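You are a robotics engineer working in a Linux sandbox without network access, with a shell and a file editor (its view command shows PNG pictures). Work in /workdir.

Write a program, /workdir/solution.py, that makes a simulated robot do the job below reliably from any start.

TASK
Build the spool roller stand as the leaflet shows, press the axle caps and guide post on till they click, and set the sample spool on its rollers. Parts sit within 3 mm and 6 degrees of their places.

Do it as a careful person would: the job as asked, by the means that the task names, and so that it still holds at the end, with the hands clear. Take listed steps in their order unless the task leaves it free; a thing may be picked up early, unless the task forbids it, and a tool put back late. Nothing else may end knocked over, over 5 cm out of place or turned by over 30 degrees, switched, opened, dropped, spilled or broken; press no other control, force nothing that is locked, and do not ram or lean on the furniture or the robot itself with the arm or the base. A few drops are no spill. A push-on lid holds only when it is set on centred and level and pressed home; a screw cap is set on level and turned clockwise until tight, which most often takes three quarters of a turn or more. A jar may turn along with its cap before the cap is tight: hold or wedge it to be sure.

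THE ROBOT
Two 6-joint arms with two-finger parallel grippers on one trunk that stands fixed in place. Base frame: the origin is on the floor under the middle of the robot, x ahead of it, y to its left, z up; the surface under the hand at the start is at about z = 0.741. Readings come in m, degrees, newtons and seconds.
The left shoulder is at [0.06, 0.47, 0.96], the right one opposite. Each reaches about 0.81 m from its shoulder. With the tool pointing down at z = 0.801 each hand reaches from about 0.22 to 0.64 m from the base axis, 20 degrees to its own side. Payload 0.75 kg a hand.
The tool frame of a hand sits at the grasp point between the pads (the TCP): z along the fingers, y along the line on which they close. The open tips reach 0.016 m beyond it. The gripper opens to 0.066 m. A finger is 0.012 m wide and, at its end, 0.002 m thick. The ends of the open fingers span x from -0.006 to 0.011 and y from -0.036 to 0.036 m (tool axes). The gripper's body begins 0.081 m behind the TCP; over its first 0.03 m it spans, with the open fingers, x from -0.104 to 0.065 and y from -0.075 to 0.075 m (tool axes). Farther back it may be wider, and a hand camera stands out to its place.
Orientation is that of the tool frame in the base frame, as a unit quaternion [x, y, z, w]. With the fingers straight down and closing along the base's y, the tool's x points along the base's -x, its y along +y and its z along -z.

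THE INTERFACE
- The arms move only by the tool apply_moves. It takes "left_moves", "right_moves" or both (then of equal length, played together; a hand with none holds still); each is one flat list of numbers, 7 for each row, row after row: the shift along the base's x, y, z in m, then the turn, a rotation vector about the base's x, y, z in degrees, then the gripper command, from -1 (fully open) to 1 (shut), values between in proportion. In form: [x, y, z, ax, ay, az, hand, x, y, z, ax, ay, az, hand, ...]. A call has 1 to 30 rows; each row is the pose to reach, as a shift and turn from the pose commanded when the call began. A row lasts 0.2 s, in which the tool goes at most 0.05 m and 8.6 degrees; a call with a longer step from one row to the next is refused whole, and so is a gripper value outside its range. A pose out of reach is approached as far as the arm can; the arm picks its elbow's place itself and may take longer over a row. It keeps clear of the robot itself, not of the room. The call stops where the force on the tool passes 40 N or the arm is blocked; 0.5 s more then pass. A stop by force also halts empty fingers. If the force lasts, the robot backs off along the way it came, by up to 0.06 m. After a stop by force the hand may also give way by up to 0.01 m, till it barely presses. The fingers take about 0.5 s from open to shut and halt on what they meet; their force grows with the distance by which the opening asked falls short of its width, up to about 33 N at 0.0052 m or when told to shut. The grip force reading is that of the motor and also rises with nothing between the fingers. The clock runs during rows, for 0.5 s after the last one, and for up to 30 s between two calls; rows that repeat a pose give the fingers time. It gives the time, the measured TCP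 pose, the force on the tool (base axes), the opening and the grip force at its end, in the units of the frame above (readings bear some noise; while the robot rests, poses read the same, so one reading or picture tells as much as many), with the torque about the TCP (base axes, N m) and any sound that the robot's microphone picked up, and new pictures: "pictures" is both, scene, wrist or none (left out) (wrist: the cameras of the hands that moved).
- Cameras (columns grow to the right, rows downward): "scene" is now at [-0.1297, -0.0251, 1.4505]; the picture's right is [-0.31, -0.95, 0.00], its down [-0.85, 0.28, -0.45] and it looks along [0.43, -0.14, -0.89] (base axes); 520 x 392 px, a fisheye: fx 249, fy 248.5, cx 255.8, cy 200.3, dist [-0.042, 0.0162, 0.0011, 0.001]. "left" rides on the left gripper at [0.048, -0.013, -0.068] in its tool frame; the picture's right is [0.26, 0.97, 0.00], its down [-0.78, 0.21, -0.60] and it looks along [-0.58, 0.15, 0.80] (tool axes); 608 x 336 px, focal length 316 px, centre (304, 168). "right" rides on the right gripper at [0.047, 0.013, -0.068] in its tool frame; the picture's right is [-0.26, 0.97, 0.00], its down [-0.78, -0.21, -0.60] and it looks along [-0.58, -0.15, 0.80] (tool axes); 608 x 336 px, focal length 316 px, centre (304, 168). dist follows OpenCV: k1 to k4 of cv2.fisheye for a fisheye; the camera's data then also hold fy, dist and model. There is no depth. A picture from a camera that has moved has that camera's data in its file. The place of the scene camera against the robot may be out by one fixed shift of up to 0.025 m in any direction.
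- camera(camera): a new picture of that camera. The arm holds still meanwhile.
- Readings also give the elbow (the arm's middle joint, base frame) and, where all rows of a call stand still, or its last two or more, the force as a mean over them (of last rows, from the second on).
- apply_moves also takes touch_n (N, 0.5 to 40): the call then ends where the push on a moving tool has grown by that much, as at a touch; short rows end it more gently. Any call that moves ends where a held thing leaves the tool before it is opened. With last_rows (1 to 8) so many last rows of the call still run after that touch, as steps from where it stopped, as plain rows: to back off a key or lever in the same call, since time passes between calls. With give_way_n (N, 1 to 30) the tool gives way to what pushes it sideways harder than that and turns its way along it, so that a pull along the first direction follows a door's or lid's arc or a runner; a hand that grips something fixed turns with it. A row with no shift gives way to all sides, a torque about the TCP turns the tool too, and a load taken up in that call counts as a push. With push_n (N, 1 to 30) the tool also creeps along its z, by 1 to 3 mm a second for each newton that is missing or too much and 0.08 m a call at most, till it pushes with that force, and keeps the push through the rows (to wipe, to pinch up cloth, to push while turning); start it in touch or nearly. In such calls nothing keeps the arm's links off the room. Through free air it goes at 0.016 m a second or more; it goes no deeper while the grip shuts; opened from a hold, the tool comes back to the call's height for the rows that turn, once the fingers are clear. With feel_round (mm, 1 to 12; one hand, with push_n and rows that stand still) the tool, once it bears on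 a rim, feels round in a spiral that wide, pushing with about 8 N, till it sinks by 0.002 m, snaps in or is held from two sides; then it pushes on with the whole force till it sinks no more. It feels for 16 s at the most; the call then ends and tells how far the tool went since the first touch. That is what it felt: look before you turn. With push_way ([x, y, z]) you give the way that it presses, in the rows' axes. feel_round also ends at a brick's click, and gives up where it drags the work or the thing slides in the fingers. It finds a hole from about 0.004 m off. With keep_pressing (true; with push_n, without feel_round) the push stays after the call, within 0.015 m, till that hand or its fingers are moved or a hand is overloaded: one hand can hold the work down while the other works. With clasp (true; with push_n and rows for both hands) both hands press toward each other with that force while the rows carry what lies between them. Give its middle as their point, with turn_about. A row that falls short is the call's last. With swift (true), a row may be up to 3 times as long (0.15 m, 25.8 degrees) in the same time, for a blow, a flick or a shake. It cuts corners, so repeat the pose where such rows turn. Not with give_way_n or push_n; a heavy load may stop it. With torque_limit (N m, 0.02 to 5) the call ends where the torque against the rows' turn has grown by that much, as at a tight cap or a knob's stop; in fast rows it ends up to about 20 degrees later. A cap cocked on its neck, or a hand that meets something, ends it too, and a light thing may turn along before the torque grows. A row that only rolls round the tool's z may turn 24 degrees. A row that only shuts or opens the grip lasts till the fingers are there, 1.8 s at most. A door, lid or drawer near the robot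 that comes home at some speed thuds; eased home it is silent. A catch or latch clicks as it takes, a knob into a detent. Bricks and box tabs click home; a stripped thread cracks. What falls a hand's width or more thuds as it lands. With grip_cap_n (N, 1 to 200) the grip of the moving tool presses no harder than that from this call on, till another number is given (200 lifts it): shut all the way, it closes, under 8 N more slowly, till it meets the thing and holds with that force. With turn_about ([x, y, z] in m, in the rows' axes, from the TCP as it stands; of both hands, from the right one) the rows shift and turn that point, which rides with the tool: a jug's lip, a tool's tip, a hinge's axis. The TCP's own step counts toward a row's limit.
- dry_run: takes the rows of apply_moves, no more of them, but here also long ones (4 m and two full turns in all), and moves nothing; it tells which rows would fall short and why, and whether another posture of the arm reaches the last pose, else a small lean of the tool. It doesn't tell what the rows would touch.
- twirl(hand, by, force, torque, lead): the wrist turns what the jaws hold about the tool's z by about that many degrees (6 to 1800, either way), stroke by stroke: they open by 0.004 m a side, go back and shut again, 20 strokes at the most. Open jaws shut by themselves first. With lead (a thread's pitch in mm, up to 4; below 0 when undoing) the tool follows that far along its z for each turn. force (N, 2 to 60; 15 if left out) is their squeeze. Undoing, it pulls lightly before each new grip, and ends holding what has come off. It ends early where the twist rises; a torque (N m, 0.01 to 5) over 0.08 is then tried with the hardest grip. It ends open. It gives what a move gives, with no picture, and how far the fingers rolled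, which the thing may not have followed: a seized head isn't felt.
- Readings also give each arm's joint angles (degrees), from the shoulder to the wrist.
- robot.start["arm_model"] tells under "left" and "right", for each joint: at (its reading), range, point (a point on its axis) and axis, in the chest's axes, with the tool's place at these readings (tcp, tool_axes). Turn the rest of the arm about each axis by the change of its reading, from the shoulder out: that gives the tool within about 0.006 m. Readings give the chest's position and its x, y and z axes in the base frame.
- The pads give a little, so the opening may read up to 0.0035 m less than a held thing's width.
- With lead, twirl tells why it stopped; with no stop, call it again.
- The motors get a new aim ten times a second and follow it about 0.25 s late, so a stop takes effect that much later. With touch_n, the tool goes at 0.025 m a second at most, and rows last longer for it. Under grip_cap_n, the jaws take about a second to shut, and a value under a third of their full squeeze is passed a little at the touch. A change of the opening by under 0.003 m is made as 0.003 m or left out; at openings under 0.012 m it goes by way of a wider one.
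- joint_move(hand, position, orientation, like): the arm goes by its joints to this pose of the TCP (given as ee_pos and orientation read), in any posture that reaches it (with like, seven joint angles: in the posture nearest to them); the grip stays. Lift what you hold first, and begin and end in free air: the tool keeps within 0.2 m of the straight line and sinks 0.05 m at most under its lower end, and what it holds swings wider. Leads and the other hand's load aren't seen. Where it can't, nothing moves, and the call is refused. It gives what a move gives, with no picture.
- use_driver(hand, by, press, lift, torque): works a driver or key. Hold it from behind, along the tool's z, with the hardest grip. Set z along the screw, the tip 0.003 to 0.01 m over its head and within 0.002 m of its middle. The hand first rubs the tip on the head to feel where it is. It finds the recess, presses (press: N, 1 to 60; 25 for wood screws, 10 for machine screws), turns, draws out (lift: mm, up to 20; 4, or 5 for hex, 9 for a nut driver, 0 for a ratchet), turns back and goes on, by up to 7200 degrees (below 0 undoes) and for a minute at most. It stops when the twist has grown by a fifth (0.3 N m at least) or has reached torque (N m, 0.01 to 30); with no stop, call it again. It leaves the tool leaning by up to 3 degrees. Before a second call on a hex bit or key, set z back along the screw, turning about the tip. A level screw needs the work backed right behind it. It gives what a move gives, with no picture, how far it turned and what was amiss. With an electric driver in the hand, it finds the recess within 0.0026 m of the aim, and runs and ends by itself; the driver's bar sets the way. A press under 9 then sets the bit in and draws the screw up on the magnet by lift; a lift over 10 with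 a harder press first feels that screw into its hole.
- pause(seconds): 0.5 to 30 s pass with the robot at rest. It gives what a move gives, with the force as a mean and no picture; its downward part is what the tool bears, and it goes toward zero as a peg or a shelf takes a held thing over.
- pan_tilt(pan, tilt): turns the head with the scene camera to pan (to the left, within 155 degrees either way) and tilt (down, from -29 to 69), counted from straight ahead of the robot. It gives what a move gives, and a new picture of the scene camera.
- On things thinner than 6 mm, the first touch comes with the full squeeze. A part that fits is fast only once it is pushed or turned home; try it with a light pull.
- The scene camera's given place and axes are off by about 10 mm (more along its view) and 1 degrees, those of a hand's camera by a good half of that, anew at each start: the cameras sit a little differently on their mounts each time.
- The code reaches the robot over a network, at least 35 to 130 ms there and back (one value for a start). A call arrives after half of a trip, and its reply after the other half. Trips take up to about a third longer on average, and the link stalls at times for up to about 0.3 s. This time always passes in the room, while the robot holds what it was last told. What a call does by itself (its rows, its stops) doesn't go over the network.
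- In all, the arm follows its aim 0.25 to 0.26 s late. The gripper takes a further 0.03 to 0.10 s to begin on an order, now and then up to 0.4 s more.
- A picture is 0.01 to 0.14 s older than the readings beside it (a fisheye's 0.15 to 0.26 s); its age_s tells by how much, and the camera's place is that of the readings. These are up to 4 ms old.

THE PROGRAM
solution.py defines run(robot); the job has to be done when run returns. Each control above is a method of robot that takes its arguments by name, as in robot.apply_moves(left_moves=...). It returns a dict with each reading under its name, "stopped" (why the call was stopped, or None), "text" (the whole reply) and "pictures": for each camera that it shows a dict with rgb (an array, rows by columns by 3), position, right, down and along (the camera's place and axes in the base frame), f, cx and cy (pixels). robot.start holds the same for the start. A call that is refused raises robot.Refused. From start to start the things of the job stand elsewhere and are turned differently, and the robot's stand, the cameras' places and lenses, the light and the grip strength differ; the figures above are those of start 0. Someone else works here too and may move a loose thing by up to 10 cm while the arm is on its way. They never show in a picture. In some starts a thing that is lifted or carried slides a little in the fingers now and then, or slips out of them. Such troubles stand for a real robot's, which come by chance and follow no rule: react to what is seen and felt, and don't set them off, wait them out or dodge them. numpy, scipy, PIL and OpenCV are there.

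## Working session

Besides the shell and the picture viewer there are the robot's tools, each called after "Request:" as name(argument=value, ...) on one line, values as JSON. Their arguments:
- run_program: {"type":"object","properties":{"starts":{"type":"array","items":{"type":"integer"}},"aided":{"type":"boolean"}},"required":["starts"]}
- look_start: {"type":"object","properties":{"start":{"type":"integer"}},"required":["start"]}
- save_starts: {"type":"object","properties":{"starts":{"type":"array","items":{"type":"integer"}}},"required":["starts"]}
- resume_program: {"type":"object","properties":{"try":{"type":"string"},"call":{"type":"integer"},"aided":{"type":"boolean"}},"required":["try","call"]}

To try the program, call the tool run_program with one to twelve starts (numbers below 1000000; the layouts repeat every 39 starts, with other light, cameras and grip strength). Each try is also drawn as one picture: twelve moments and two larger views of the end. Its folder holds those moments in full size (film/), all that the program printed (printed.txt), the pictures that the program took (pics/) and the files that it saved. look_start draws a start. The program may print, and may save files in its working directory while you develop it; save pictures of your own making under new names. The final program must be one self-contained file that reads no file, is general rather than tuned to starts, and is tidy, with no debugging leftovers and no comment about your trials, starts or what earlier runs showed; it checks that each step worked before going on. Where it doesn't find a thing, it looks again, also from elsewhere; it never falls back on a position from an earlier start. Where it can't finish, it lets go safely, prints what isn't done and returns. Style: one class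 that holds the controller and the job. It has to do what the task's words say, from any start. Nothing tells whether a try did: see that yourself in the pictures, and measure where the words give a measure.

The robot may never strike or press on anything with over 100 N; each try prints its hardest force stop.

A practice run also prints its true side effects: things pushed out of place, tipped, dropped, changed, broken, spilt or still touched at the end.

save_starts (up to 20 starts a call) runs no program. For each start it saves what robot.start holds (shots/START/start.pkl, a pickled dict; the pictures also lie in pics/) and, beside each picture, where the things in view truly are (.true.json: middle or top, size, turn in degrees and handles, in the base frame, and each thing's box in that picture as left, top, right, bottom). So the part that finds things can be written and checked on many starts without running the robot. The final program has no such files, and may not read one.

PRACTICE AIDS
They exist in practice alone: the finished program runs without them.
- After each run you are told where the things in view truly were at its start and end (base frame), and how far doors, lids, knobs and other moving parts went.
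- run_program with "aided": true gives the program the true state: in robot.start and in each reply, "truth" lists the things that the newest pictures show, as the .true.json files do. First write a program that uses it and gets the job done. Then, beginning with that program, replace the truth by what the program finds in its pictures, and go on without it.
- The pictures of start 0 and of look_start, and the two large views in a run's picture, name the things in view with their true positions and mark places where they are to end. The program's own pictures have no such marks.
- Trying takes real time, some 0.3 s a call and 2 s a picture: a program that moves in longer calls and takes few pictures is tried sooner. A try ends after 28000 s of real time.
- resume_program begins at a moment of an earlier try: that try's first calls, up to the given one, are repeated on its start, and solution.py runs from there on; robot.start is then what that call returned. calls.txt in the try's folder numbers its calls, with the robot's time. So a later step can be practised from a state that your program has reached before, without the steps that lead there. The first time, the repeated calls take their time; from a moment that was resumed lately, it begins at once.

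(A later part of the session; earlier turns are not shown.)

```bash
cd /workdir && python3 tools/ev.py 067_start1 0 999 'guide post' | cut -c1-110 | head -12; echo; python3 tools/ev.py 067_start2 0 9999 'PRINT seat|trouble|press_home' | head -14;  python3 tools/ev.py 067_start2 0 9999 'dbg feed' | cut -d' ' -f4- | awk 'NR%3==0' | tr '\n' ';'; echo; python3 tools/ev.py 067_start2 0 9999 'dbg vice' | cut -d' ' -f4- | tr '\n' ';'; echo; python3 tools/ev.py 067_start7 0 9999 'dbg feed|trouble' | cut -d' ' -f1,4- | head -32 | cut -c1-40| tr '\n' ';'; cat tools/replay.py
```

```text
90 > find guide post 
90 sfit 50 sightings guide post .99/32 d [.8 -.9 0 0 0 -15.6] err[-4.7 1.1 -1.3] 
90 sfit 51 sightings guide post .98/31 d [.8 -.9 0 0 0 -15.1] err[-4.8 1.2 -1.3] 
90 sfit 52 sightings guide post .59/31 d [1.4 -1.2 0 0 0 3.1] err[-4.9 1.6 -1.3] 
95 sfit 53 sightings guide post .47/94 d [.6 0 0 0 0 -5.8] err[-4.2 -.5 -1.3] 
95 sfit 54 sightings guide post .44/94 d [.6 0 0 0 0 -5.8] err[-4.2 -.5 -1.3] 
95 sfit 55 sightings guide post .40/91 d [-.4 -.2 0 0 0 -4.9] err[-4.4 -.6 -1.3] 
110 sfit 56 sightings guide post .99/45 d [1.7 1.9 0 0 0 .5] err[-4.5 .2 -1.3] 
110 sfit 57 sightings guide post .99/45 d [1.7 1.9 0 0 0 .5] err[-4.5 .1 -1.3] 
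110 sfit 58 sightings guide post .72/45 d [.7 -1.6 0 0 0 1.3] err[-4 1.4 -1.3] 
112 sfit 59 sightings guide post .91/25 d [1.8 .9 0 0 0 1.2] err[-3.7 -.8 -1.3] 
112 sfit 60 sightings guide post .91/25 d [1.7 .9 0 0 0 1.4] err[-3.7 -.8 -1.3] 

332 seat 0 2 [0 .2 -.6] .9 
390 seat 1 2 [.5 -.4 -1.2] 2.3 
431 trouble: 2 there is no free way for the hand 
444 seat 2 2 [-.3 -.1 -.9] 1.5 
494 seat 3 2 [.3 -.1 -.8] .8 
563 seat 4 2 [.5 .2 .4] .3 
615 seat 5 2 [.2 .1 -.1] .2 
821 seat 6 2 [11.7 1 1.1] 1.4 
821 > press_home 6 .011743803963738567 
962 seat 6 2 [1 2.5 5.1] 3.8 
962 trouble: 6 the axle cannot be gripped 
965 trouble: 6 the axle cannot be gripped 
967 trouble: 6 the axle cannot be gripped 
969 trouble: 6 the axle cannot be gripped 
0 1 [1 -.9 .8] ;5 1 [.4 .1 -1.1] ;4 32 [74.3 -.7 .3] ;7 32 [72.3 0 .7] ;11 32 [70 .3 .3] ;16 32 [69.4 -.1 .4] ;19 32 [55.4 -1.7 3.8] ;12 32 [41.8 .2 -.1] ;12 32 [30.2 0 0] ;11 32 [17.8 .6 .6] ;11 32 [4.5 -.1 1.4] ;14 32 [1.8 .5 1] ;19 32 [1.2 .6 .6] ;
0 0 63.1 [-1.7 .5 -.9] ;4 5 61.5 [-.9 .5 .1] ;8 15 60.5 [-.9 -.6 0] ;12 16 58.7 [-1 -1.7 .8] ;15 22 57 [-1 -2 .4] ;15 28 55.4 [-1.8 -1.8 .1] ;15 27 54.9 [-2 -1.5 .3] ;15 26 54.6 [-2.4 -1 .6] ;17 33 53.6 [-2.9 -.7 .5] ;17 33 53.2 [-3.2 -.4 .6] ;17 31 52.5 [-4.1 -.1 .8] ;17 30 48.3 [-4 .3 .9] ;9 13 43.9 [-4.4 0 .3] ;14 20 43.5 [-6 1 1.4] ;17 32 43.3 [-6.9 1.7 1.7] ;17 32 43.3 [-7.3 1.9 1.9] ;
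573 0 1 [7.5 .7 -.3] ;575 2 1 [7.5 .6 -.4] ;577 3 1 [7.5 0 -.3] ;579 5 1 [7.3 .1 -.3] ;634 0 1 [8.2 .1 .2] ;636 2 1 [8.1 0 .3] ;638 3 1 [8.2 .2 -.1] ;640 5 1 [8.3 .3 -.1] ;695 0 1 [7.9 -.3 -.2] ;697 2 1 [7.8 1.2 .1] ;699 3 1 [7.7 0 0] ;701 5 1 [7.6 -.1 .8] ;720 the axle does not go in ;738 stopped (right hand): the held thing;804 stopped in row 6 (right hand): the h;879 the axle is nowhere to be seen ;946 the axle is nowhere to be seen ;1013 the axle is nowhere to be seen ;1072 0 1 [5.2 .7 0] ;1074 1 1 [3.3 .1 .3] ;1076 1 1 [.3 -.2 .5] ;1078 0 1 [.2 .5 -.9] ;1080 3 1 [.2 1.2 .1] ;1082 5 1 [0 -.1 .8] ;1084 0 32 [74 -.4 .7] ;1086 2 32 [73.8 .1 -.1] ;1088 3 32 [73.8 .3 -.3] ;1090 5 32 [73.7 .1 -.1] ;1092 6 32 [73.8 0 -.1] ;1094 8 32 [73.2 .1 -.2] ;1096 9 32 [72.8 -.1 .1] ;1098 11 32 [72.6 -.3 .3] ;exec(open('/workdir/tools/dev.py').read())
def load(tag):
    d=sorted(glob.glob(f'/workdir/runs/{tag}*'))[-1]; return pickle.load(open(d+'/log.pkl','rb'))
class End(BaseException): pass
class Replay:
    class Refused(Exception): pass
    def __init__(s,L,stop=10**9): s.start=L['start']; s.c=L['calls']; s.i=0; s.stop=min(stop,len(s.c))
    def __getattr__(s,n):
        def f(**k):
            if s.i>=s.stop: raise End()
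            m,_,r=s.c[s.i]
            if m!=n: print('diverged',s.i,m,n); raise End()
            s.i+=1; return r
        return f
KN={k.name:k for k in (BASE,BEARING,ROLLER,AXLE,CAP,POST,SPOOL,BEARING_RACK,AXLE_RACK)}
def restore(L,i):
    """builder, thing and views of logged fit i"""
    F=L['fits'][i]; b=Builder(Replay(L)); b.table=F['table']
    b.things=[Record(number=n,kind=KN[t[0]],pose=t[1],on=t[2],lost=t[3]) for n,t in enumerate(F['things'])]
    for t in b.things: t.on=None if t.on is None else b.things[t.on]
    b.base=b.things[0]; V=[]
    for call,side,cam,tool,w in F['views']:
        for h,(P,ww) in F['hands'].items(): b.arms[h].pose,b.arms[h].width=P,ww
        a=b.arms[side]; a.pose,a.width,a.mount=tool,w,inv(tool)@cam; b.robot.i=call; V.append(b.look(a))
    return b,b.things[F['n']],V,F
def show(b,t,v,T,sc=1.5,size=None):
    im=cv2.resize((np.clip(v.rgb[...,::-1]*.85,0,1)**.75*255).astype(np.uint8),None,fx=sc,fy=sc,interpolation=cv2.INTER_CUBIC); g=placed(b.group(t),T); P=[]
    for k,(shape,W) in enumerate(g):
        e=visible_edges(v,shape,W,g[:k]+g[k+1:]+b.bodies(t)+v.hand)
        if not len(e.points): continue
        uv=project(v,apply(W,e.points))[0]; f,w=find_edges(v,e,W,2); ok=(w>0)&(norm(f-uv,axis=1)<1); P+=list(uv)
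        for q,o,a in zip(uv,e.outer,ok): cv2.circle(im,tuple(np.round(((q+.5)*sc-.5)*8).astype(int)),6,((0,255,0) if a else (0,0,255)) if o else (255,255,0),-1,cv2.LINE_AA,3)
    if size: im=cv2.getRectSubPix(im,size,tuple(np.round(((np.max(P,0)+np.min(P,0))/2 if P else v.centre)*sc)+.5))
    return np.ascontiguousarray(im[::-1,::-1])
```

```bash
cd /workdir && python3 tools/ev.py 067_start7 505 625 'fit.*(axle|base)|width' y | cut -c1-120;  python3 tools/ev.py 067_start7 705 810 'fit.*axle|width|>|trouble' | cut -c1-100
```

```text
511 f173 base .67/441 d [-.2 .3 -.3 0 0 .2] err[3.6 -.1 1.1] yaw -104/-104 
514 f174 base .59/481 d [-.4 -.9 .2 .1 -.3 0] err[3.2 -1 1.3] yaw -104/-104 
518 f176 axle rack .84/408 d [-.4 .2 -.8 0 -.2 .3] err[3.3 -.6 .1] yaw -90/-90 
518 f177 axle .76/140 d [-.1 -.1 -.1 0 0 .2] err[3.1 -1.9 -.3] yaw -90/-2 tilt 90 
531 width 12.9 grasp err [.5 .3 .3 -.4 -.4 0] 
547 f178 base .66/355 d [-.6 -1.1 .1 0 0 .1] err[3 -1.2 1.2] yaw -104/-104 
547 f179 base .00/0 d [0 0 0 0 0 0] err[3 -1.2 1.2] yaw -104/-104 
547 f180 base .00/0 d [0 0 0 0 0 0] err[3 -1.2 1.2] yaw -104/-104 
547 f181 base .65/355 d [0 0 0 0 0 0] err[3 -1.2 1.3] yaw -104/-104 
547 f182 axle .74/242 d [.4 .8 .3 6.1 8.1 0] err[3.4 -1.7 .4] yaw -104/-24 tilt 85 
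556 f183 base .75/284 d [.6 .6 .2 -.1 -.3 -.3] err[3.5 -.6 1.4] yaw -104/-104 
562 width 32.1 grasp err [2 -.7 1.1 .1 .1 0] 
564 f184 base .00/0 d [0 0 0 0 0 0] err[3 -1.2 1.2] yaw -104/-104 
564 f185 base .00/0 d [0 0 0 0 0 0] err[3 -1.2 1.2] yaw -104/-104 
605 f186 base .66/391 d [-.9 1.2 -.2 .1 .1 0] err[2 -1 1] yaw -104/-104 
605 f187 base .00/0 d [0 0 0 0 0 0] err[2 -1 1] yaw -104/-104 
605 f188 base .00/0 d [0 0 0 0 0 0] err[2 -1 1] yaw -104/-104 
605 f189 base .66/391 d [0 0 0 .1 .1 0] err[2.1 -1 1] yaw -104/-104 
605 f190 axle .39/245 d [.5 -.3 -.5 -.6 1.4 -1] err[3.4 -1.4 4] yaw -105/-3 tilt 94 
611 f191 base .74/285 d [1.5 0 0 -.2 -.5 -.3] err[3.5 -1 1] yaw -104/-104 
620 width 32.3 grasp err [.1 -.4 .4 -.1 -.2 -.1] 
622 f192 base .00/0 d [0 0 0 0 0 0] err[2 -1 1] yaw -104/-104 
622 f193 base .00/0 d [0 0 0 0 0 0] err[2 -1 1] yaw -104/-104 
715 > release left 
720 trouble: 6 the axle does not go in 
720 > free_hands 
727 f202 axle .52/116 d [-.4 0 1.6 .6 .4 -.7] err[3.2 -.9 5.9] tilt 94 
738 trouble: 6 stopped (right hand): the held thing left the tool; the commanded pose is now the mea
738 > free_hands 
738 > release right 
750 > mount 6 
750 > seize axle axle 
750 > refind axle 
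750 > find axle 
753 sfit 204 sightings axle .47/126 d [.8 0 0 0 0 -1.2] err[8.7 -2.5 -11.8] tilt 85 
753 sfit 205 sightings axle .15/144 d [-2.4 -.9 0 0 0 -2.9] err[13.7 -99.6 -11.8] tilt 85 
753 sfit 206 sightings axle .28/88 d [3.5 7.5 0 0 0 9.6] err[-1.5 -75.6 -9.8] tilt 90 
756 sfit 207 sightings axle .68/123 d [-.9 .6 0 0 0 1.8] err[8.3 -2.3 -11.8] tilt 85 
756 sfit 208 sightings axle .16/144 d [-6.2 .8 0 0 0 -6.9] err[3 -99.9 -11.8] tilt 85 
756 sfit 209 sightings axle .26/99 d [.1 -1.8 0 0 0 -2.8] err[2.5 -53.1 -9.8] tilt 90 
759 sfit 210 sightings axle .78/155 d [6.7 .8 .1 0 0 -8.1] err[7.6 -3 -11.7] tilt 85 
759 sfit 211 sightings axle .43/80 d [-1.1 -5.5 0 0 0 -7] err[.8 -74 -9.8] tilt 90 
759 sfit 212 sightings axle .14/179 d [-3.2 .4 0 0 0 -4.1] err[6.3 -100.6 -11.8] tilt 85 
763 f213 axle .57/138 d [-.1 .5 .1 0 0 -1.3] err[7.5 -2.5 -11.7] tilt 85 
763 > close_on right axle 
795 width 13.5 grasp err [-6.2 1.8 -3.7 -.3 -1.3 -.3] 
798 > line_up right axle 
804 trouble: 6 stopped in row 6 (right hand): the held thing left the tool; the commanded pose is no
804 > free_hands 
804 > release right 
```

```bash
cd /workdir && python3 tools/fits.py 067_start7 3 1.2 420x260 182 190 067_start1:53
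```

```text
(no output)
```

View /workdir/v/a.png

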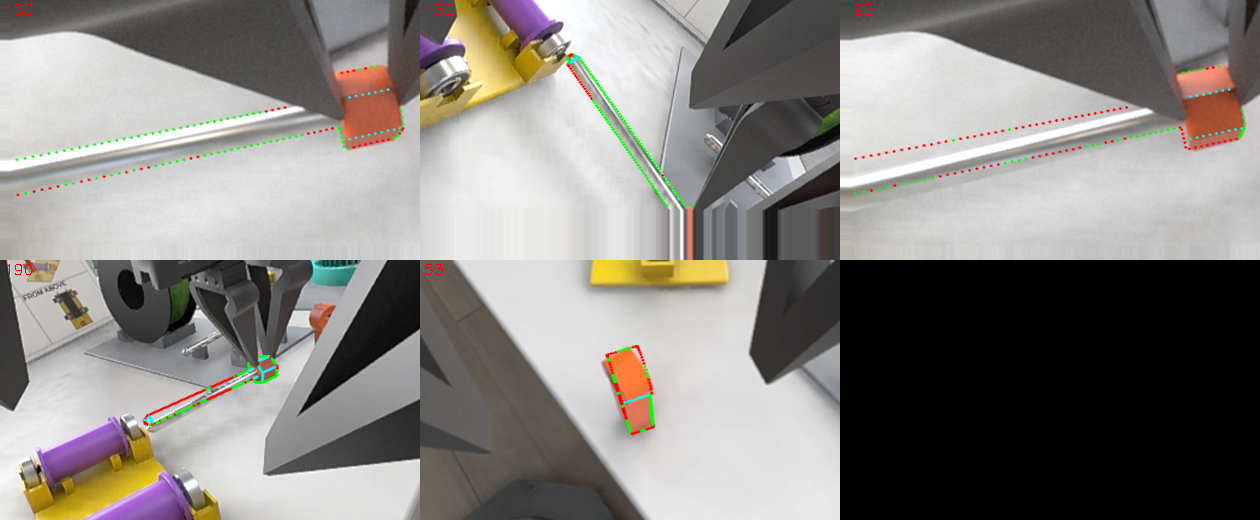

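```bash
cd /workdir && cat > /tmp/p.py <<'EOF'
exec(open('/workdir/tools/replay.py').read()); L=load('067_start7'); ims=[]
for i,c in enumerate(L['calls'][:730]):
    if i>531 and c[0]=='camera' and 'right' in c[2]['pictures']:
        im=np.ascontiguousarray(c[2]['pictures']['right']['rgb'][::-1,::-1,::-1][110:336,:420]); cv2.putText(im,str(i),(3,14),0,.5,(0,0,255),1); cv2.line(im,(0,150),(420,150),(0,255,0)); ims.append(im)
mont(ims[:6],3)
EOF
python3 /tmp/p.py
```

```text
(no output)
```

View /workdir/v/a.png

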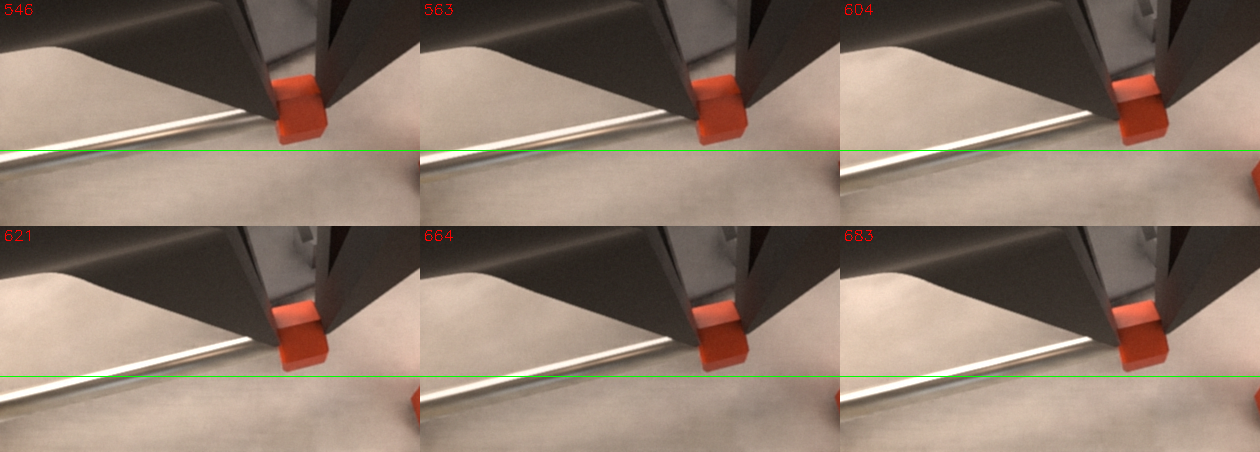

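```bash
cd /workdir && python3 tools/ev.py 067_start3 0 999 'fit.*recheck bearing |width|trouble|line_up|seat' | cut -c1-100 | grep -B9 -m1 trouble; python3 tools/ev.py 067_start2 415 440 '>|trouble|fit' | cut -c1-100;  python3 - <<'EOF'
exec(open('/workdir/tools/replay.py').read()); L=load('067_start3')
i=[k for k,c in enumerate(L['calls']) if not isinstance(c[2],str) and c[2].get('stopped')][0]
for k in range(i-5,i+3):
    r=L['calls'][k][2]
    if 'left_ee_pos' in r: print(k,L['calls'][k][0],r['time'],r['left_ee_pos'],r['left_grip_width'],r['left_grip_force'],[l for l in r['text'].split('\n') if 'heard' in l])
L=load('067_start7')
for i in 190,:
    b,t,V,F=restore(L,i)
    for R in (8,5,3,2),(14,10,8,5,3,2),(24,16,12,8,5,3,2):
        f=b.match(t,V,F['guess'],F['a'][0],R); print(R[0],round(f.support,2),gap(F['guess'],f.pose)/U)
EOF
```

```text
292 f126 bearing .88/42 d [0 0 0 .1 0 1.3] err[.9 1.5 -.6] tilt 90 
303 width 6.6 grasp err [0 .2 -.1 -.3 -.1 0] 
306 > line_up left bearing 
316 f130 bearing .85/78 d [-.1 .3 .3 1.4 .3 .2] err[-.5 1.6 .3] tilt 90 
340 f133 bearing .84/80 d [-1.2 .6 -2.2 1.1 -.5 1.3] err[.2 2.2 -.3] tilt 90 
340 seat 2 2 [-.1 -.5 -1.3] 1.6 
345 f134 bearing rack .97/132 d [.2 .9 -.4 0 0 -.3] err[1 1.4 -1.1] 
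345 f135 bearing .83/46 d [.1 .2 0 0 0 1.2] err[.5 1.4 -1.4] tilt 90 
355 width 6.6 grasp err [.2 -.3 .9 -.1 .4 0] 
360 trouble: 3 stopped (left hand): the held thing left the tool; the commanded pose is now the meas
417 f226 base .97/259 d [-.4 -1.7 .2 .2 .2 -.1] err[-.8 -3 1.6] 
417 f227 base .94/79 d [0 1.2 0 .2 0 0] err[-.9 -1.8 1.6] 
417 f228 base .97/260 d [0 -1.1 0 0 .1 0] err[-.9 -2.9 1.6] 
417 f229 bearing .66/61 d [2.3 -.5 0 -.6 -2.2 .5] err[-2.1 -1.5 1.5] tilt 89 
425 > release left 
431 > mount 2 
431 trouble: 2 there is no free way for the hand 
431 > free_hands 
437 f230 base .86/327 d [-.2 -.2 .1 -.1 -.1 .4] err[-.1 -2 1.7] 
437 > mount 2 
352 joint_move 579.4 [0.4766, 0.237, 0.7882] 0.0164 0.0 []
353 joint_move 580.2 [0.4775, 0.2361, 0.7866] 0.0164 0.0 []
354 apply_moves 581.6 [0.4768, 0.2361, 0.7859] 0.0066 23.4 []
355 joint_move 582.4 [0.4765, 0.2362, 0.7905] 0.0066 22.6 []
356 joint_move 583.2 [0.475, 0.2367, 0.8042] 0.007 0.3 []
357 joint_move 583.9 [0.4745, 0.2362, 0.8044] 0.0 18.4 []
358 joint_move 584.6 [0.4742, 0.2364, 0.8043] 0.0 18.3 []
359 joint_move 585.4 [0.4742, 0.2364, 0.8043] 0.0 17.5 []
8 0.39 [ 0.48 -0.26 -0.46 -0.57  1.41 -1.  ]
14 0.4 [ 1.56 -0.68  0.29 -0.07 -1.36 -1.58]
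24 0.39 [ 1.65 -0.75  0.25 -0.25 -2.26 -1.46]
```

```bash
cd /workdir && cat > /tmp/e.py <<'EOF'
exec(open('/workdir/tools/ed.py').read())
sub('''def fit(sights, guess, prior, reaches):''','''def fit(sights, guess, prior, reaches, jolt=np.zeros(6)):''')
sub("    T = guess\n    for reach","    T = moved(guess, jolt)\n    for reach")
fn('match','''
    def match(self, thing, views, guess, prior, reaches=(16, 12, 8, 5, 3, 2), jolt=np.zeros(6)):
        """Fits a thing and what lies on it to views, with everything else in the way."""
        sights = [(view, self.group(thing), self.bodies(thing) + view.hand) for view in views]
        return fit(sights, guess, prior, reaches, jolt)
''')
EOF
python3 /tmp/e.py; cat > /tmp/p.py <<'EOF'
exec(open('/workdir/tools/replay.py').read())
def best(b,t,V,G,P,n=40):
    t0=time.time(); a=[b.match(t,V,G,P,R) for R in ((8,5,3,2),(24,16,12,8,5,3,2))]
    s=[b.match(t,V,G,P,(5,3,2),j) for j in np.random.default_rng(0).multivariate_normal(np.zeros(6),inv(P),n)]
    f=max(s,key=lambda f:f.support); return f'{a[0].support:.2f} {a[1].support:.2f} {f.support:.2f}({sum(x.support>f.support-.07 for x in s)})',f,a[0]
for tag in '067_start7','067_start2','067_start3':
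    L=load(tag); S={}
    print(tag,[c[2]['left_grip_force'] for c in L['calls'] if isinstance(c[2],dict) and .006<c[2].get('left_grip_width',0)<.007][2],max(c[2].get('left_grip_force',0) for c in L['calls'] if isinstance(c[2],dict)))
    for i,F in enumerate(L['fits']):
        k=F['things'][F['n']][0]
        if k in('axle','bearing','roller') and len(F['a'])>1 and F['a'][1][0]==8:
            b,t,V,F=restore(L,i); f=b.match(t,V,F['guess'],*F['a']); S.setdefault(k,[]).append(round(f.support*100))
            if f.support<.62 or i%9==0:
                s,f,a=best(b,t,V,F['guess'],F['a'][0]); print(i,k,len(V),s,(gap(a.pose,f.pose)/U).round(1),'absent',best(b,t,V,pose([.02,.018,0])@F['guess'],F['a'][0])[0])
    print(S)
EOF
time python3 /tmp/p.py
```

```text
067_start7 33.6 33.9
126 bearing 2 0.86 0.85 0.86(34) [ 0.  -0.  -0.  -0.  -0.   0.1] absent 0.16 0.15 0.17(40)
135 bearing 2 0.49 0.51 0.54(30) [ 0.3 -0.1  0.6  0.9  3.8 -0.1] absent 0.06 0.09 0.09(40)
144 bearing 2 0.80 0.81 0.82(34) [-0.  0.  0.  0.  0. -0.] absent 0.09 0.12 0.17(36)
147 bearing 2 0.57 0.60 0.69(8) [ 0.6  0.5  0.9  6.9 -1.5 -0.7] absent 0.06 0.05 0.06(40)
153 bearing 2 0.59 0.63 0.64(31) [-0.2 -0.3  0.9 -2.1 -3.  -0.9] absent 0.03 0.03 0.03(40)
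190 axle 2 0.39 0.39 0.81(7) [-1.   0.2 -3.  -2.7  3.4  0.7] absent 0.17 0.30 0.20(23)
198 axle 2 0.38 0.40 0.82(6) [-1.6  0.  -4.4 -3.5  3.   2. ] absent 0.18 0.36 0.21(15)
202 axle 1 0.52 0.50 0.86(4) [ 0.7 -0.5 -6.3 -5.6  0.8  0.5] absent 0.43 0.42 0.48(24)
213 axle 1 0.57 0.59 0.71(1) [ 1.8  0.   0.2  0.  -0.  -0.5] absent 0.02 0.18 0.10(21)
323 axle 1 0.48 0.48 0.79(2) [ 1.1 -0.6 -0.1 -0.  -0.  -1.6] absent 0.12 0.34 0.34(7)
{'bearing': [88, 86, 66, 83, 49, 86, 86, 80, 57, 79, 59, 84], 'roller': [98, 77, 73, 100, 68, 78], 'axle': [76, 74, 39, 38, 52, 57, 48, 83]}
067_start2 33.2 33.8
207 bearing 1 0.86 0.93 0.97(10) [-2.4  0.8  0.  -0.   0.   1. ] absent 0.02 0.02 0.03(40)
216 bearing 1 0.83 0.87 0.88(16) [-2.5  0.9  0.  -0.   0.   1.7] absent 0.29 0.29 0.32(15)
225 bearing 1 0.56 0.59 0.89(10) [-0.2 -0.5  0.  -0.   0.   1.1] absent 0.00 0.03 0.07(40)
280 axle 2 0.58 0.90 0.69(1) [-0.7 -5.  -0.1 -1.8 -6.1 -1.6] absent 0.21 0.17 0.28(14)
285 axle 2 0.21 0.72 0.41(1) [ 2.8  2.8  2.9  3.1  0.1 -1.4] absent 0.37 0.37 0.46(10)
{'bearing': [86, 75, 84, 83, 83, 72, 56, 66, 87, 79, 82, 76], 'roller': [97, 69, 69, 82, 99, 85, 95], 'axle': [68, 64, 58, 21]}
067_start3 23.0 23.6
108 bearing 1 0.82 0.82 0.88(17) [-0.  -0.  -0.  -0.  -0.  -0.3] absent 0.14 0.01 0.11(16)
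117 bearing 1 0.79 0.79 0.87(18) [-2.5 -0.4 -0.  -0.  -0.   2.1] absent 0.16 0.16 0.21(7)
126 bearing 1 0.88 0.85 0.97(6) [ 0.  -0.1  0.  -0.  -0.  -0.8] absent 0.11 0.10 0.13(19)
135 bearing 1 0.83 0.87 0.90(18) [ 0.   0.  -0.   0.   0.  -0.8] absent 0.13 0.03 0.13(13)
{'bearing': [82, 94, 86, 79, 81, 86, 88, 85, 84, 83]}
real	0m20.964s
user	0m20.822s
sys	0m0.123s
```

```bash
cd /workdir && cat > /tmp/p.py <<'EOF'
import glob,pickle,collections
R=collections.defaultdict(set)
for f in sorted(glob.glob('runs/0*/log.pkl')):
    s=int(f.split('start')[1].split('/')[0])
    if len(R[s])>1: continue
    try: L=pickle.load(open(f,'rb')); C=[c[2] for c in L['calls'] if isinstance(c[2],dict) and 'left_grip_force' in c[2]]
    except Exception as e: continue
    m=tuple(round(max([c[h+'_grip_force'] for c in C]+[0])) for h in('left','right'))
    if max(m)>5: R[s].add(m)
print({k:v for k,v in R.items() if v})
EOF
python3 /tmp/p.py
```

```text
{7: {(34, 34)}, 2: {(34, 34)}, 12: {(34, 33), (26, 0)}, 3: {(24, 23)}, 0: {(34, 34)}}
```

```bash
cd /workdir && cat > /tmp/p.py <<'EOF'
import glob,pickle
for t in '067_start3','067_start2':
    L=pickle.load(open(f'runs/{t}/log.pkl','rb')); C=[c[2] for c in L['calls'] if isinstance(c[2],dict) and 'left_grip_force' in c[2]]
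    for h in 'left','right':
        o=[];last=None
        for c in C:
            k=(round(c[h+'_grip_width']*1000),round(c[h+'_grip_force']))
            if k[1]>12 and (last is None or abs(k[0]-last[0])>2 or abs(k[1]-last[1])>3): o.append(k)
            last=k
        print(t,h,o[:9])
print(list(L['start']))
EOF
python3 /tmp/p.py
```

```text
067_start3 left [(6, 23), (7, 23), (7, 23), (7, 23), (0, 18)]
067_start3 right [(32, 23)]
067_start2 left [(6, 33), (6, 33), (6, 33), (6, 33), (23, 33), (22, 33), (32, 33), (32, 33)]
067_start2 right [(14, 33), (13, 33), (60, 15), (57, 22), (56, 28), (54, 33), (48, 15), (44, 13), (44, 20)]
['stopped', 'text', 'time', 'left_ee_pos', 'left_orientation', 'left_contact_force', 'left_wrist_torque', 'left_grip_width', 'left_grip_force', 'left_joint angles', 'left_elbow', 'right_ee_pos', 'right_orientation', 'right_contact_force', 'right_wrist_torque', 'right_grip_width', 'right_grip_force', 'right_joint angles', 'right_elbow', 'chest position', 'chest axes', 'head pan, tilt', 'truth', 'pictures', 'arm_model']
```

```bash
cd /workdir && cat > /tmp/e.py <<'EOF'
exec(open('/workdir/tools/ed.py').read())
fn('recheck','''
    def recheck(self, thing, views, prior=IN_PLACE):
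        """Corrects a thing's pose from fresh views. Returns the fit, or None if the thing is not about there.

        Glints and shadows can hold a fit fast, so a poor one is begun again from poses round about.
        """
        count = 50 if thing.kind.shape.radius < 60 * MM else 4
        jolts = np.random.default_rng(0).normal(size=(count, 6)) @ inv(np.linalg.cholesky(prior))
        best = self.match(thing, views, thing.pose, prior, (8, 5, 3, 2))
        for start in [[(24, 16, 12, 8, 5, 3, 2)]] + [[(5, 3, 2), jolt] for jolt in jolts]:
            if best.support > 0.75 or best.shown < 5:
                break
            found = self.match(thing, views, thing.pose, prior, *start)
            if found.support > best.support + 0.04 and found.shown > 15:
                best = found
        if best.support > 0.5 and best.shown > 15:
            self.shift(thing, best.pose)
            return best
        return None
''')
sub("""                for found in self.sightings(thing, closer, rests=rests):
                    if found.support > 0.6 and norm(found.pose[:3, 3] - point) < 15 * MM:
                        self.shift(thing, found.pose)
                        thing.lost = False
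                        return
""","""                fits = [self.match(thing, [closer], sighting.pose, ON_TABLE), *self.sightings(thing, closer, rests=rests)]
                for found in sorted(fits, key=lambda found: -found.support * found.shown ** 0.25):
                    if found.support > 0.6 and found.shown > 15 and norm(found.pose[:3, 3] - point) < 15 * MM:
                        self.shift(thing, found.pose)
                        thing.lost = False
                        return
""")
sub('''        """Looks for a thing that is not where it was: around that place first, then everywhere."""
        thing.on, thing.lost = None, True
        point = np.r_[thing.pose[:2, 3], self.table]
''','''        """Looks for a thing that is not where it was: in the seats below it, around that place, then everywhere."""
        thing.on, thing.lost = None, True
        point = np.r_[thing.pose[:2, 3], self.table]
        for holder, seat in self.empty_seats(thing.kind):
            if norm((holder.pose @ seat)[:2, 3] - point[:2]) < 40 * MM and self.lies_in(thing, holder, seat):
                return
''')
sub('''    def refind(self''','''    def empty_seats(self, kind):
        """The free seats for a kind of part, on the racks and on the base."""
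        seats = [(rack, seat) for rack in self.things for held, seat in rack.kind.holds if held is kind]
        seats += [(self.base, step.seat) for step in STEPS if step.kind is kind and not step.presses]
        return [(holder, seat) for holder, seat in seats
                if all(norm((rider.pose - holder.pose @ seat)[:3, 3]) > 8 * MM for rider in self.family(holder))]

    def lies_in(self, thing, holder, seat, focus=0 * X):
        """Looks at a seat from two sides or more. If the thing is about there, notes just how it lies."""
        outward, views = X * np.sign(apply(seat, focus)[0]), []
        thing.on, thing.pose = holder, holder.pose @ seat
        for toward in Y + 0.6 * outward, -Y + 0.6 * outward, outward:
            view = self.view_of(apply(thing.pose, focus), 0.15 + thing.kind.shape.radius,
                                holder.pose[:3, :3] @ (Z + 0.8 * toward))
            if not (self.tie(view, holder) if views else self.recheck(holder, [view])):
                raise RuntimeError(f'the {holder.kind.name} does not show where it should be')
            views.append(view)
            if len(views) > 1 and self.recheck(thing, views[-2:], certainty((2, 2, 2, 4, 4, 4))):
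                thing.lost = False
                return True
        thing.on, thing.lost = None, True
        return False

    def refind(self''')
fn('tie_to_base','''
    def tie(self, view, thing):
        """Corrects the place of a view's camera by a thing that it should show; tells whether it does."""
        known = thing.pose
        found = self.recheck(thing, [view])
        view.camera = known @ inv(thing.pose) @ view.camera
        self.shift(thing, known)
        return bool(found)
''')
sub("self.tie_to_base(second)","self.tie(second, self.base)")
fn('stands_out','''
    def seating(self, number):
        """Sees how far a step's part stands out of its seat, and how far its nose is off the line; else infinity."""
        step, thing = STEPS[number], self.parts[number]
        if thing.on is self.base and self.lies_in(thing, self.base, inv(self.base.pose) @ thing.pose, -0.6 * step.nose):
            T = inv(self.base.pose) @ thing.pose
            offset, askew = apply(T - step.seat, step.nose), norm(np.cross(T[:3, 0], X))
            print('seat', number, (offset / MM).round(1), round(askew / DEG, 1))
            aside = norm(np.cross(offset, step.way))
            if aside < (9 if step.presses else 2.7) * MM and askew < 12 * DEG:
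                return offset @ step.way, aside
        return np.inf, np.inf
''')
sub(", play=(5 if presses else 2.7) * MM)",")")
sub("""            self.feed(arm, [self.holding_at(arm, pose(way * (step.short - MM)) @ home @ at(turn=X * angle))
                            for angle in (0, 8, 0, -8) * 8], way, backing.strength, helper)
""","""            goal = pose(way * step.short) @ home
            twists = [self.holding_at(arm, goal @ at(turn=X * angle)) for angle in (0, 8, 0, -8) * 8]
            arm.load.pose = pose(way * self.feed(arm, twists, way, backing.strength, helper)) @ goal
            arm.load = None
""")
fn('vices','''
def vices(end, span, opening):
    """The grips that squeeze an axle's head or cap toward the stand."""
    return [Record(tool=vice(end, side, way, span), opening=opening, cost=0, end=end, side=side,
                   at_span=partial(vice, end, side, way)) for side, way in product((1, -1), repeat=2)]


def pocket_holds(x, y):
    """The grips on a bearing's pocket that leave the most room for the other hand."""
    return [grip for lean in (36, 42, 48, 54)
            for grip in pinches((x, y, 13), Y, 32, [lean * np.sign(x)], cost=(54 - lean) / 12, spare=8)]
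''')
sub("def vice(end, side, way, lean, span):","def vice(end, side, way, span, lean=45):")
sub("""vices(at(y=y), 60, 66),
                [grip for lean in (36, 42, 48, 54)
                 for grip in pinches((-36, y, 13), Y, 32, [-lean], cost=(54 - lean) / 12, spare=8)]) for y in ROWS),""","""vices(at(y=y), 60, 66), pocket_holds(-36, y)) for y in ROWS),""")
sub("47, 57)) for y in ROWS),","47, 57), pocket_holds(36, y))\n      for y in ROWS),")
sub("HANDS if STEPS[number].holds else ()","HANDS if STEPS[number].kind is AXLE else ()")
sub("begun = step.holds and thing.on is self.base","begun = step.kind is AXLE and thing.on is self.base")
sub("(self.thread if step.holds else self.slip_in)","(self.thread if step.kind is AXLE else self.slip_in)")
fn('pressing','''
    def pressing(self, number, base, backed):
        """The best hand and grip for pressing a step's part home, with or without backing; or None."""
        plans, obstacles = [], sum(self.stand(max(number, self.done) + 1, base), [])
        for side in HANDS:
            plan = choose_touch(side, STEPS[number].presses, base, obstacles, self.table)
            if plan:
                plan.backing = backed and self.backing(number, base, side, hand_bodies(plan.way[0], OPEN))
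                plan.cost += plan.backing.cost if plan.backing else 0
                plans += [plan] * (bool(plan.backing) == backed)
        return min(plans, key=lambda plan: plan.cost, default=None)
''')
sub("self.pressing(n, spots[k])","self.pressing(n, spots[k], STEPS[n].kind is AXLE)")
fsub('/workdir/tools/feas3.py',"b.pressing(n,B)","b.pressing(n,B,n<8)")
sub("def press_home(self, number, out):","def press_home(self, number, out, backed):")
sub("step, plan = STEPS[number], self.pressing(number, self.base.pose)","step, base = STEPS[number], self.base.pose\n        plan = self.pressing(number, base, backed) or self.pressing(number, base, False)")
fn('squeeze','''
    def squeeze(self, arm, grip, helper, limit):
        """Shuts the fingers like a vice, till a snap or till they get no further.

        The hand follows as the span shrinks. Where the base is held, the arm adds a push of its own
        up to a limit in newtons, and rocks the hand so that an axle that sticks turns a little.
        """
        end, snaps = self.base.pose @ grip.end, self.snaps
        way, trim, push, clamp, stalls, rocks = end[:3, 0], np.zeros(3), 0, 0, 0, 0
        while (self.snaps == snaps or clamp < 12) and arm.width > 38 * MM:
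            before, hardest = arm.width, arm.opening < arm.width / MM - 8
            if not hardest:
                self.set_fingers(arm, arm.opening - 3.2)
            clamp, span = self.reply[arm.side + '_grip_force'], arm.width / MM - 1
            push = min(push + 5, 14 + 2 * rocks, clamp, limit)
            tool = self.base.pose @ grip.at_span(span, 36 if helper and rocks % 2 else 45)
            miss = apply(arm.pose - tool, FINGERTIPS)
            trim = np.clip(trim - 0.5 * (miss - way * (miss @ way)), -3 * MM, 3 * MM)
            tool = pose(way * (miss @ way - 0.7 * MM * bool(helper)) + trim) @ tool
            if helper:
                contacts = np.array([(15 + span, 3.5 * grip.side, 23.5), (14, 13 * grip.side, 11.5)]) * MM
                outer, inner = apply(end, contacts) - apply(tool, FINGERTIPS)
                self.brace(helper, way * push * 1.2)
                arm.push = (wrench(-way * (clamp + push / 2), outer)
                            + wrench(way * (clamp - push / 2) - Z * 0.3 * push, inner))
            self.drive(arm, inverse(arm.side, tool), free=False)
            rocks += hardest and before - arm.width < 2 * MM
            stalls = stalls + 1 if hardest and before - arm.width < 0.25 * MM else 0
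            print('dbg vice', round(push), round(clamp), round(arm.width / MM, 1), (end[:3, :3].T @ miss / MM).round())
            if stalls > (0 if arm.width < 44.2 * MM else 2 if arm.width < 46 * MM else 7) or rocks > 50:
                break
        self.set_fingers(arm, arm.width / MM - 2.5)
''')
sub('''    def ease_off(self):''','''    def tamp(self, y):
        """Presses down on the roller of a row, so that bearings that have ridden up on the axle settle again."""
        grips = pinches((0, y / MM, 38), X, 0, (-10, 0, 10), spare=0)
        obstacles = sum(self.stand(self.done + 1, self.base.pose), [])
        plans = [choose_touch(side, grips, self.base.pose, obstacles, self.table) for side in HANDS]
        for plan in sorted(filter(None, plans), key=lambda plan: plan.cost + 50 * plan.way[0, 2, 2])[:1]:
            arm = self.arms[plan.side]
            self.park(self.other(arm))
            self.reach_for(arm, plan.grip)
            self.approach(arm, self.base.pose @ plan.grip.tool)
            self.feed(arm, [self.base.pose @ at(z=-8) @ plan.grip.tool], Z, 16)
            self.release(arm)

    def ease_off(self):''')
fn('mount','''
    def mount(self, number):
        """Looks at how far a step has got and does the next thing that it needs; tells whether it is done."""
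        step, thing, (out, aside) = STEPS[number], self.parts[number], self.seating(number)
        if thing.snapped or (out < 2.5 * MM and step.kind not in (CAP, POST)):
            if step.holds and aside > 1.5 * MM:
                self.tamp(step.seat[1, 3])
            return True
        if out > (step.short + 4.5 * MM if step.kind is AXLE else step.depth - 4 * MM if step.presses else 0):
            self.put_in(number)
            return False
        snaps, again = self.snaps, thing.pressed
        try:
            if step.kind is CAP and again:
                self.press_home(number - 2, 0, True)
            thing.pressed = True
            self.press_home(number, out, step.kind is AXLE or again)
        finally:
            thing.snapped = step.kind is not AXLE and self.snaps > snaps
        return False
''')
sub("pressed=0,","pressed=False,")
fn('park','''
    def park(self, arm):
        """Takes an arm out of the way, after the other one if that one hems it in."""
        other = self.other(arm)
        if norm(gap(arm.pose, PARKED[arm.side])) > 0.05:
            if not other.engaged and not self.route(arm, PARKED[arm.side]):
                self.travel(other, PARKED[other.side])
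            self.travel(arm, PARKED[arm.side])
''')
f='/workdir/tools/hook.py'
fsub(f,"        FITS.append(dict(","        if len(a) > 2: return f\n        FITS.append(dict(")
fsub(f,"    Builder.match, Builder.drive","""    r0 = Builder.recheck
    def recheck(s, thing, views, *a):
        g, n, k = thing.pose, len(EV), len(FITS); f = r0(s, thing, views, *a); del EV[n:], FITS[k + 1:]
        if f: FITS[k]['pose'] = f.pose
        ev('fit', k, sys._getframe(1).f_code.co_name[:4], thing.kind.name, *([f'{f.support:.2f}/{f.shown:.0f}', 'd', (gap(g, f.pose) / U6).round(1), terr(thing.kind, f.pose)] if f else ['NONE'])); return f
    Builder.recheck = recheck
    Builder.match, Builder.drive""")
fsub(f,"press_home line_up","press_home tamp line_up")
EOF
python3 /tmp/e.py; python3 tools/resume.py 067_start3 3; (python3 tools/feas3.py 0 1 2 4 5 9 > /tmp/a.txt 2>&1 &)
```

```text
067_start3 call 340
```

Request:
resume_program(try="067_start3", call=340, aided=true)

```text
start 3: the program ran to its end; ended at 1005 s after 380 calls; force stops 0; side effects: none; picture: runs/068_start3/film.png
truly, at the start (base frame, m): roller stand base middle [0.458, -0.034, 0.758], turned 111.0 degrees; blue bearing middle [0.41, 0.224, 0.766], turned -174.0 degrees; blue bearing middle [0.418, 0.153, 0.766], turned -174.0 degrees; blue bearing middle [0.475, 0.232, 0.766], turned -174.0 degrees; blue bearing middle [0.483, 0.16, 0.766], turned -174.0 degrees; flanged roller middle [0.548, 0.204, 0.768], turned -174.0 degrees; flanged roller middle [0.618, 0.211, 0.768], turned -174.0 degrees; steel axle middle [0.423, -0.235, 0.764], turned -14.0 degrees; steel axle middle [0.474, -0.246, 0.764], turned -14.0 degrees; small sample spool middle [0.581, -0.266, 0.82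], turned -12.0 degrees; black axle cap middle [0.393, 0.078, 0.754], turned 119.0 degrees; filament guide post middle [0.309, -0.135, 0.779], turned -121.0 degrees; bearing rack middle [0.518, 0.2, 0.756], turned -84.0 degrees; axle rack middle [0.529, -0.254, 0.755], turned -102.0 degrees
truly, at the end (base frame, m): roller stand base middle [0.38, -0.058, 0.758], turned -106.0 degrees; blue bearing middle [0.448, -0.039, 0.77], turned -26.0 degrees; blue bearing middle [0.429, -0.109, 0.77], turned -20.0 degrees; blue bearing middle [0.371, -0.019, 0.77], turned -16.0 degrees; blue bearing middle [0.351, -0.088, 0.769], turned -16.0 degrees; flanged roller middle [0.439, -0.074, 0.77], turned -15.0 degrees; flanged roller middle [0.361, -0.054, 0.768], turned 164.0 degrees; steel axle middle [0.433, -0.093, 0.77], turned -20.0 degrees; steel axle middle [0.474, -0.246, 0.764], turned -14.0 degrees; small sample spool middle [0.581, -0.266, 0.82], turned -12.0 degrees; black axle cap middle [0.393, 0.078, 0.754], turned 119.0 degrees; filament guide post middle [0.309, -0.135, 0.779], turned -121.0 degrees; axle rack middle [0.529, -0.255, 0.755], turned -102.0 degrees; planet gear middle [0.518, -0.446, 0.758], turned -84.0 degrees; blue t-shirt middle [0.503, 0.584, 0.767], its own corners (two of the hem, then the upper outer ends) [[0.452, 0.562, 0.749], [0.507, 0.59, 0.747], [0.534, 0.522, 0.747], [0.461, 0.7, 0.747]], the middle of its top edge [0.549, 0.619, 0.747], 22% lying open; bearing rack middle [0.517, 0.202, 0.756], turned -84.0 degrees
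trouble: 6 no hand can press the axle home
trouble: 6 no hand can press the axle home
trouble: 6 no hand can press the axle home
trouble: 6 no hand can press the axle home
trouble: 6 no hand can press the axle home
trouble: 6 no hand can press the axle home
EXC RuntimeError(RuntimeError('no hand can press the axle home')) ['build:1666', 'persist:1656']
377 calls 37 pics 1005.1 s; real 454
```

```bash
cd /workdir && cat /tmp/a.txt; python3 tools/ev.py 068_start3 0 9999 'dbg feed' | cut -d' ' -f4- | awk 'NR%3==0' | tr '\n' ';'; python3 tools/ev.py 068_start3 0 9999 'seat' | head -5; cat > /tmp/p.py <<'EOF'
exec(open('/workdir/solution.py').read()); exec(open('/workdir/tools/st.py').read())
b=state('068_start3','p6'); B=b.base.pose; obs=sum(b.stand(7,B),[])
for lean in 45,42,40,36,33,30:
  for g in STEPS[6].presses:
    T=B@g.at_span(60,lean)
    if strain('right',T)<9: _print(lean,g.side,round(T[2,0],1),round(float(strain('right',T)),1),[(i,j,m) for i,(s,U) in enumerate(obs) for j,(h,V) in enumerate(hand_bodies(T,66)) for m in [next((m for m in (-2,-1,-.5,0,.5,1,2,3) if collide(h,V,s,U,m*MM)),None)] if m is not None])
EOF
python3 /tmp/p.py
```

```text
0 3s (0.49,-0.02,17) None
1 9s (0.41,0.03,-45) None
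2 9s (0.33,-0.00,-2) None
4 4s (0.41,0.01,90) None
5 2s (0.51,0.06,-34) None
9 2s (0.49,-0.16,152) None
2 1 [.7 .1 .9] ;5 1 [-.1 .3 -.1] ;3 32 [73 -.7 .4] ;8 32 [71.5 .2 -.6] ;12 32 [71 -.2 .1] ;16 32 [69.2 -.5 .4] ;19 32 [67.5 .6 -.2] ;22 32 [63 -1 .8] ;15 32 [42.7 .5 -.3] ;20 32 [41.1 -.3 -.7] ;16 32 [22.4 .3 0] ;16 32 [13.4 .3 .4] ;15 32 [1.9 .7 .6] ;19 32 [.7 .5 .5] ;24 32 [0 .7 0] ;48 seat 3 [.3 -.4 -1.4] 1 
98 seat 4 [.6 .5 .3] .2 
148 seat 5 [.7 .1 -.3] .4 
333 seat 6 [17.9 -1.3 2.2] 1.7 
342 seat 6 [18.1 -2.5 4.6] 3.4 
45 -1 0.7 0.7 [(0, 0, 2), (5, 0, 2), (6, 0, -2), (12, 1, -1)]
45 -1 -0.7 0.8 [(0, 0, 2), (5, 0, 1), (6, 0, 0)]
42 -1 0.7 0.7 [(0, 0, 2), (5, 0, 2), (6, 0, 0), (12, 1, 3)]
42 -1 -0.7 0.8 [(0, 0, 2), (5, 0, 1), (6, 0, 3)]
40 -1 0.6 0.6 [(0, 0, 2), (5, 0, 2), (6, 0, 2), (12, 1, 3)]
40 -1 -0.6 0.7 [(0, 0, 2), (5, 0, 1)]
36 -1 0.6 0.5 [(0, 0, 2), (5, 0, 1), (12, 1, 3)]
36 -1 -0.6 0.6 [(0, 0, 2), (5, 0, 0.5)]
33 -1 0.5 0.5 [(0, 0, 2), (5, 0, 1)]
33 -1 -0.5 0.5 [(0, 0, 2), (5, 0, 0.5)]
30 -1 0.5 0.4 [(0, 0, 2), (5, 0, 0.5)]
30 -1 -0.5 0.4 [(0, 0, 2), (5, 0, 0)]
```

```bash
cd /workdir && cat > /tmp/e.py <<'EOF'
exec(open('/workdir/tools/ed.py').read())
sub("span, lean=45)","span, lean=40)")
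sub("36 if helper and rocks % 2 else 45","32 if helper and rocks % 2 else 41")
sub("""            aside = norm(np.cross(offset, step.way))
            if aside < (9 if step.presses else 2.7) * MM and askew < 12 * DEG:
                return offset @ step.way, aside
        return np.inf, np.inf""","""            if norm(np.cross(offset, step.way)) < (7 if step.presses else 2.7) * MM and askew < 12 * DEG:
                return offset @ step.way
        return np.inf""")
sub("out of its seat, and how far its nose is off the line; else infinity.","out of its seat. Infinite if it is not in line with it.")
sub("step, thing, (out, aside) =","step, thing, out =")
sub("""            if step.holds and aside > 1.5 * MM:
""","""            if step.kind is AXLE:
""")
EOF
python3 /tmp/e.py; python3 tools/resume.py 068_start3 p6; (python3 tools/feas3.py $(seq 11 38) > /tmp/a.txt 2>&1 &)
```

```text
068_start3 call 664
```

Request:
resume_program(try="068_start3", call=664, aided=true)

```text
start 3: the program ran to its end; ended at 1074 s after 81 calls; force stops 8, the hardest at 40 N; side effects: rs bearing is still touched; picture: runs/069_start3/film.png
truly, at the start (base frame, m): roller stand base middle [0.458, -0.034, 0.758], turned 111.0 degrees; blue bearing middle [0.41, 0.224, 0.766], turned -174.0 degrees; blue bearing middle [0.418, 0.153, 0.766], turned -174.0 degrees; blue bearing middle [0.475, 0.232, 0.766], turned -174.0 degrees; blue bearing middle [0.483, 0.16, 0.766], turned -174.0 degrees; flanged roller middle [0.548, 0.204, 0.768], turned -174.0 degrees; flanged roller middle [0.618, 0.211, 0.768], turned -174.0 degrees; steel axle middle [0.423, -0.235, 0.764], turned -14.0 degrees; steel axle middle [0.474, -0.246, 0.764], turned -14.0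 degrees; small sample spool middle [0.581, -0.266, 0.82], turned -12.0 degrees; black axle cap middle [0.393, 0.078, 0.754], turned 119.0 degrees; filament guide post middle [0.309, -0.135, 0.779], turned -121.0 degrees; bearing rack middle [0.518, 0.2, 0.756], turned -84.0 degrees; axle rack middle [0.529, -0.254, 0.755], turned -102.0 degrees
truly, at the end (base frame, m): roller stand base middle [0.368, -0.065, 0.758], turned -108.0 degrees; blue bearing middle [0.436, -0.049, 0.769], turned -18.0 degrees; blue bearing middle [0.377, -0.116, 0.868], turned 115.0 degrees; blue bearing middle [0.36, -0.025, 0.769], turned -18.0 degrees; blue bearing middle [0.338, -0.094, 0.769], turned -18.0 degrees; flanged roller middle [0.425, -0.084, 0.768], turned -18.0 degrees; flanged roller middle [0.349, -0.06, 0.768], turned -18.0 degrees; steel axle middle [0.42, -0.122, 0.846], turned 33.0 degrees; steel axle middle [0.485, -0.242, 0.764], turned -16.0 degrees; small sample spool middle [0.595, -0.248, 0.822], turned -108.0 degrees; black axle cap middle [0.393, 0.078, 0.754], turned 119.0 degrees; black axle cap middle [0.365, 0.067, 0.754], turned 75.0 degrees; filament guide post middle [0.309, -0.135, 0.779], turned -121.0 degrees; axle rack middle [0.539, -0.253, 0.755], turned -104.0 degrees; blue t-shirt middle [0.503, 0.584, 0.767], its own corners (two of the hem, then the upper outer ends) [[0.452, 0.562, 0.749], [0.507, 0.59, 0.747], [0.534, 0.522, 0.747], [0.461, 0.7, 0.747]], the middle of its top edge [0.549, 0.619, 0.747], 22% lying open; bearing rack middle [0.515, 0.202, 0.756], turned -84.0 degrees
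trouble: 6 the axle cannot be gripped
trouble: 6 the axle cannot be gripped
trouble: 6 the axle cannot be gripped
trouble: 6 the axle cannot be gripped
trouble: 6 the axle cannot be gripped
trouble: 6 the axle cannot be gripped
trouble: 6 the axle cannot be gripped
EXC RuntimeError(RuntimeError('the axle cannot be gripped')) ['build:1665', 'persist:1655']
78 calls 24 pics 1074.0 s; real 117
```

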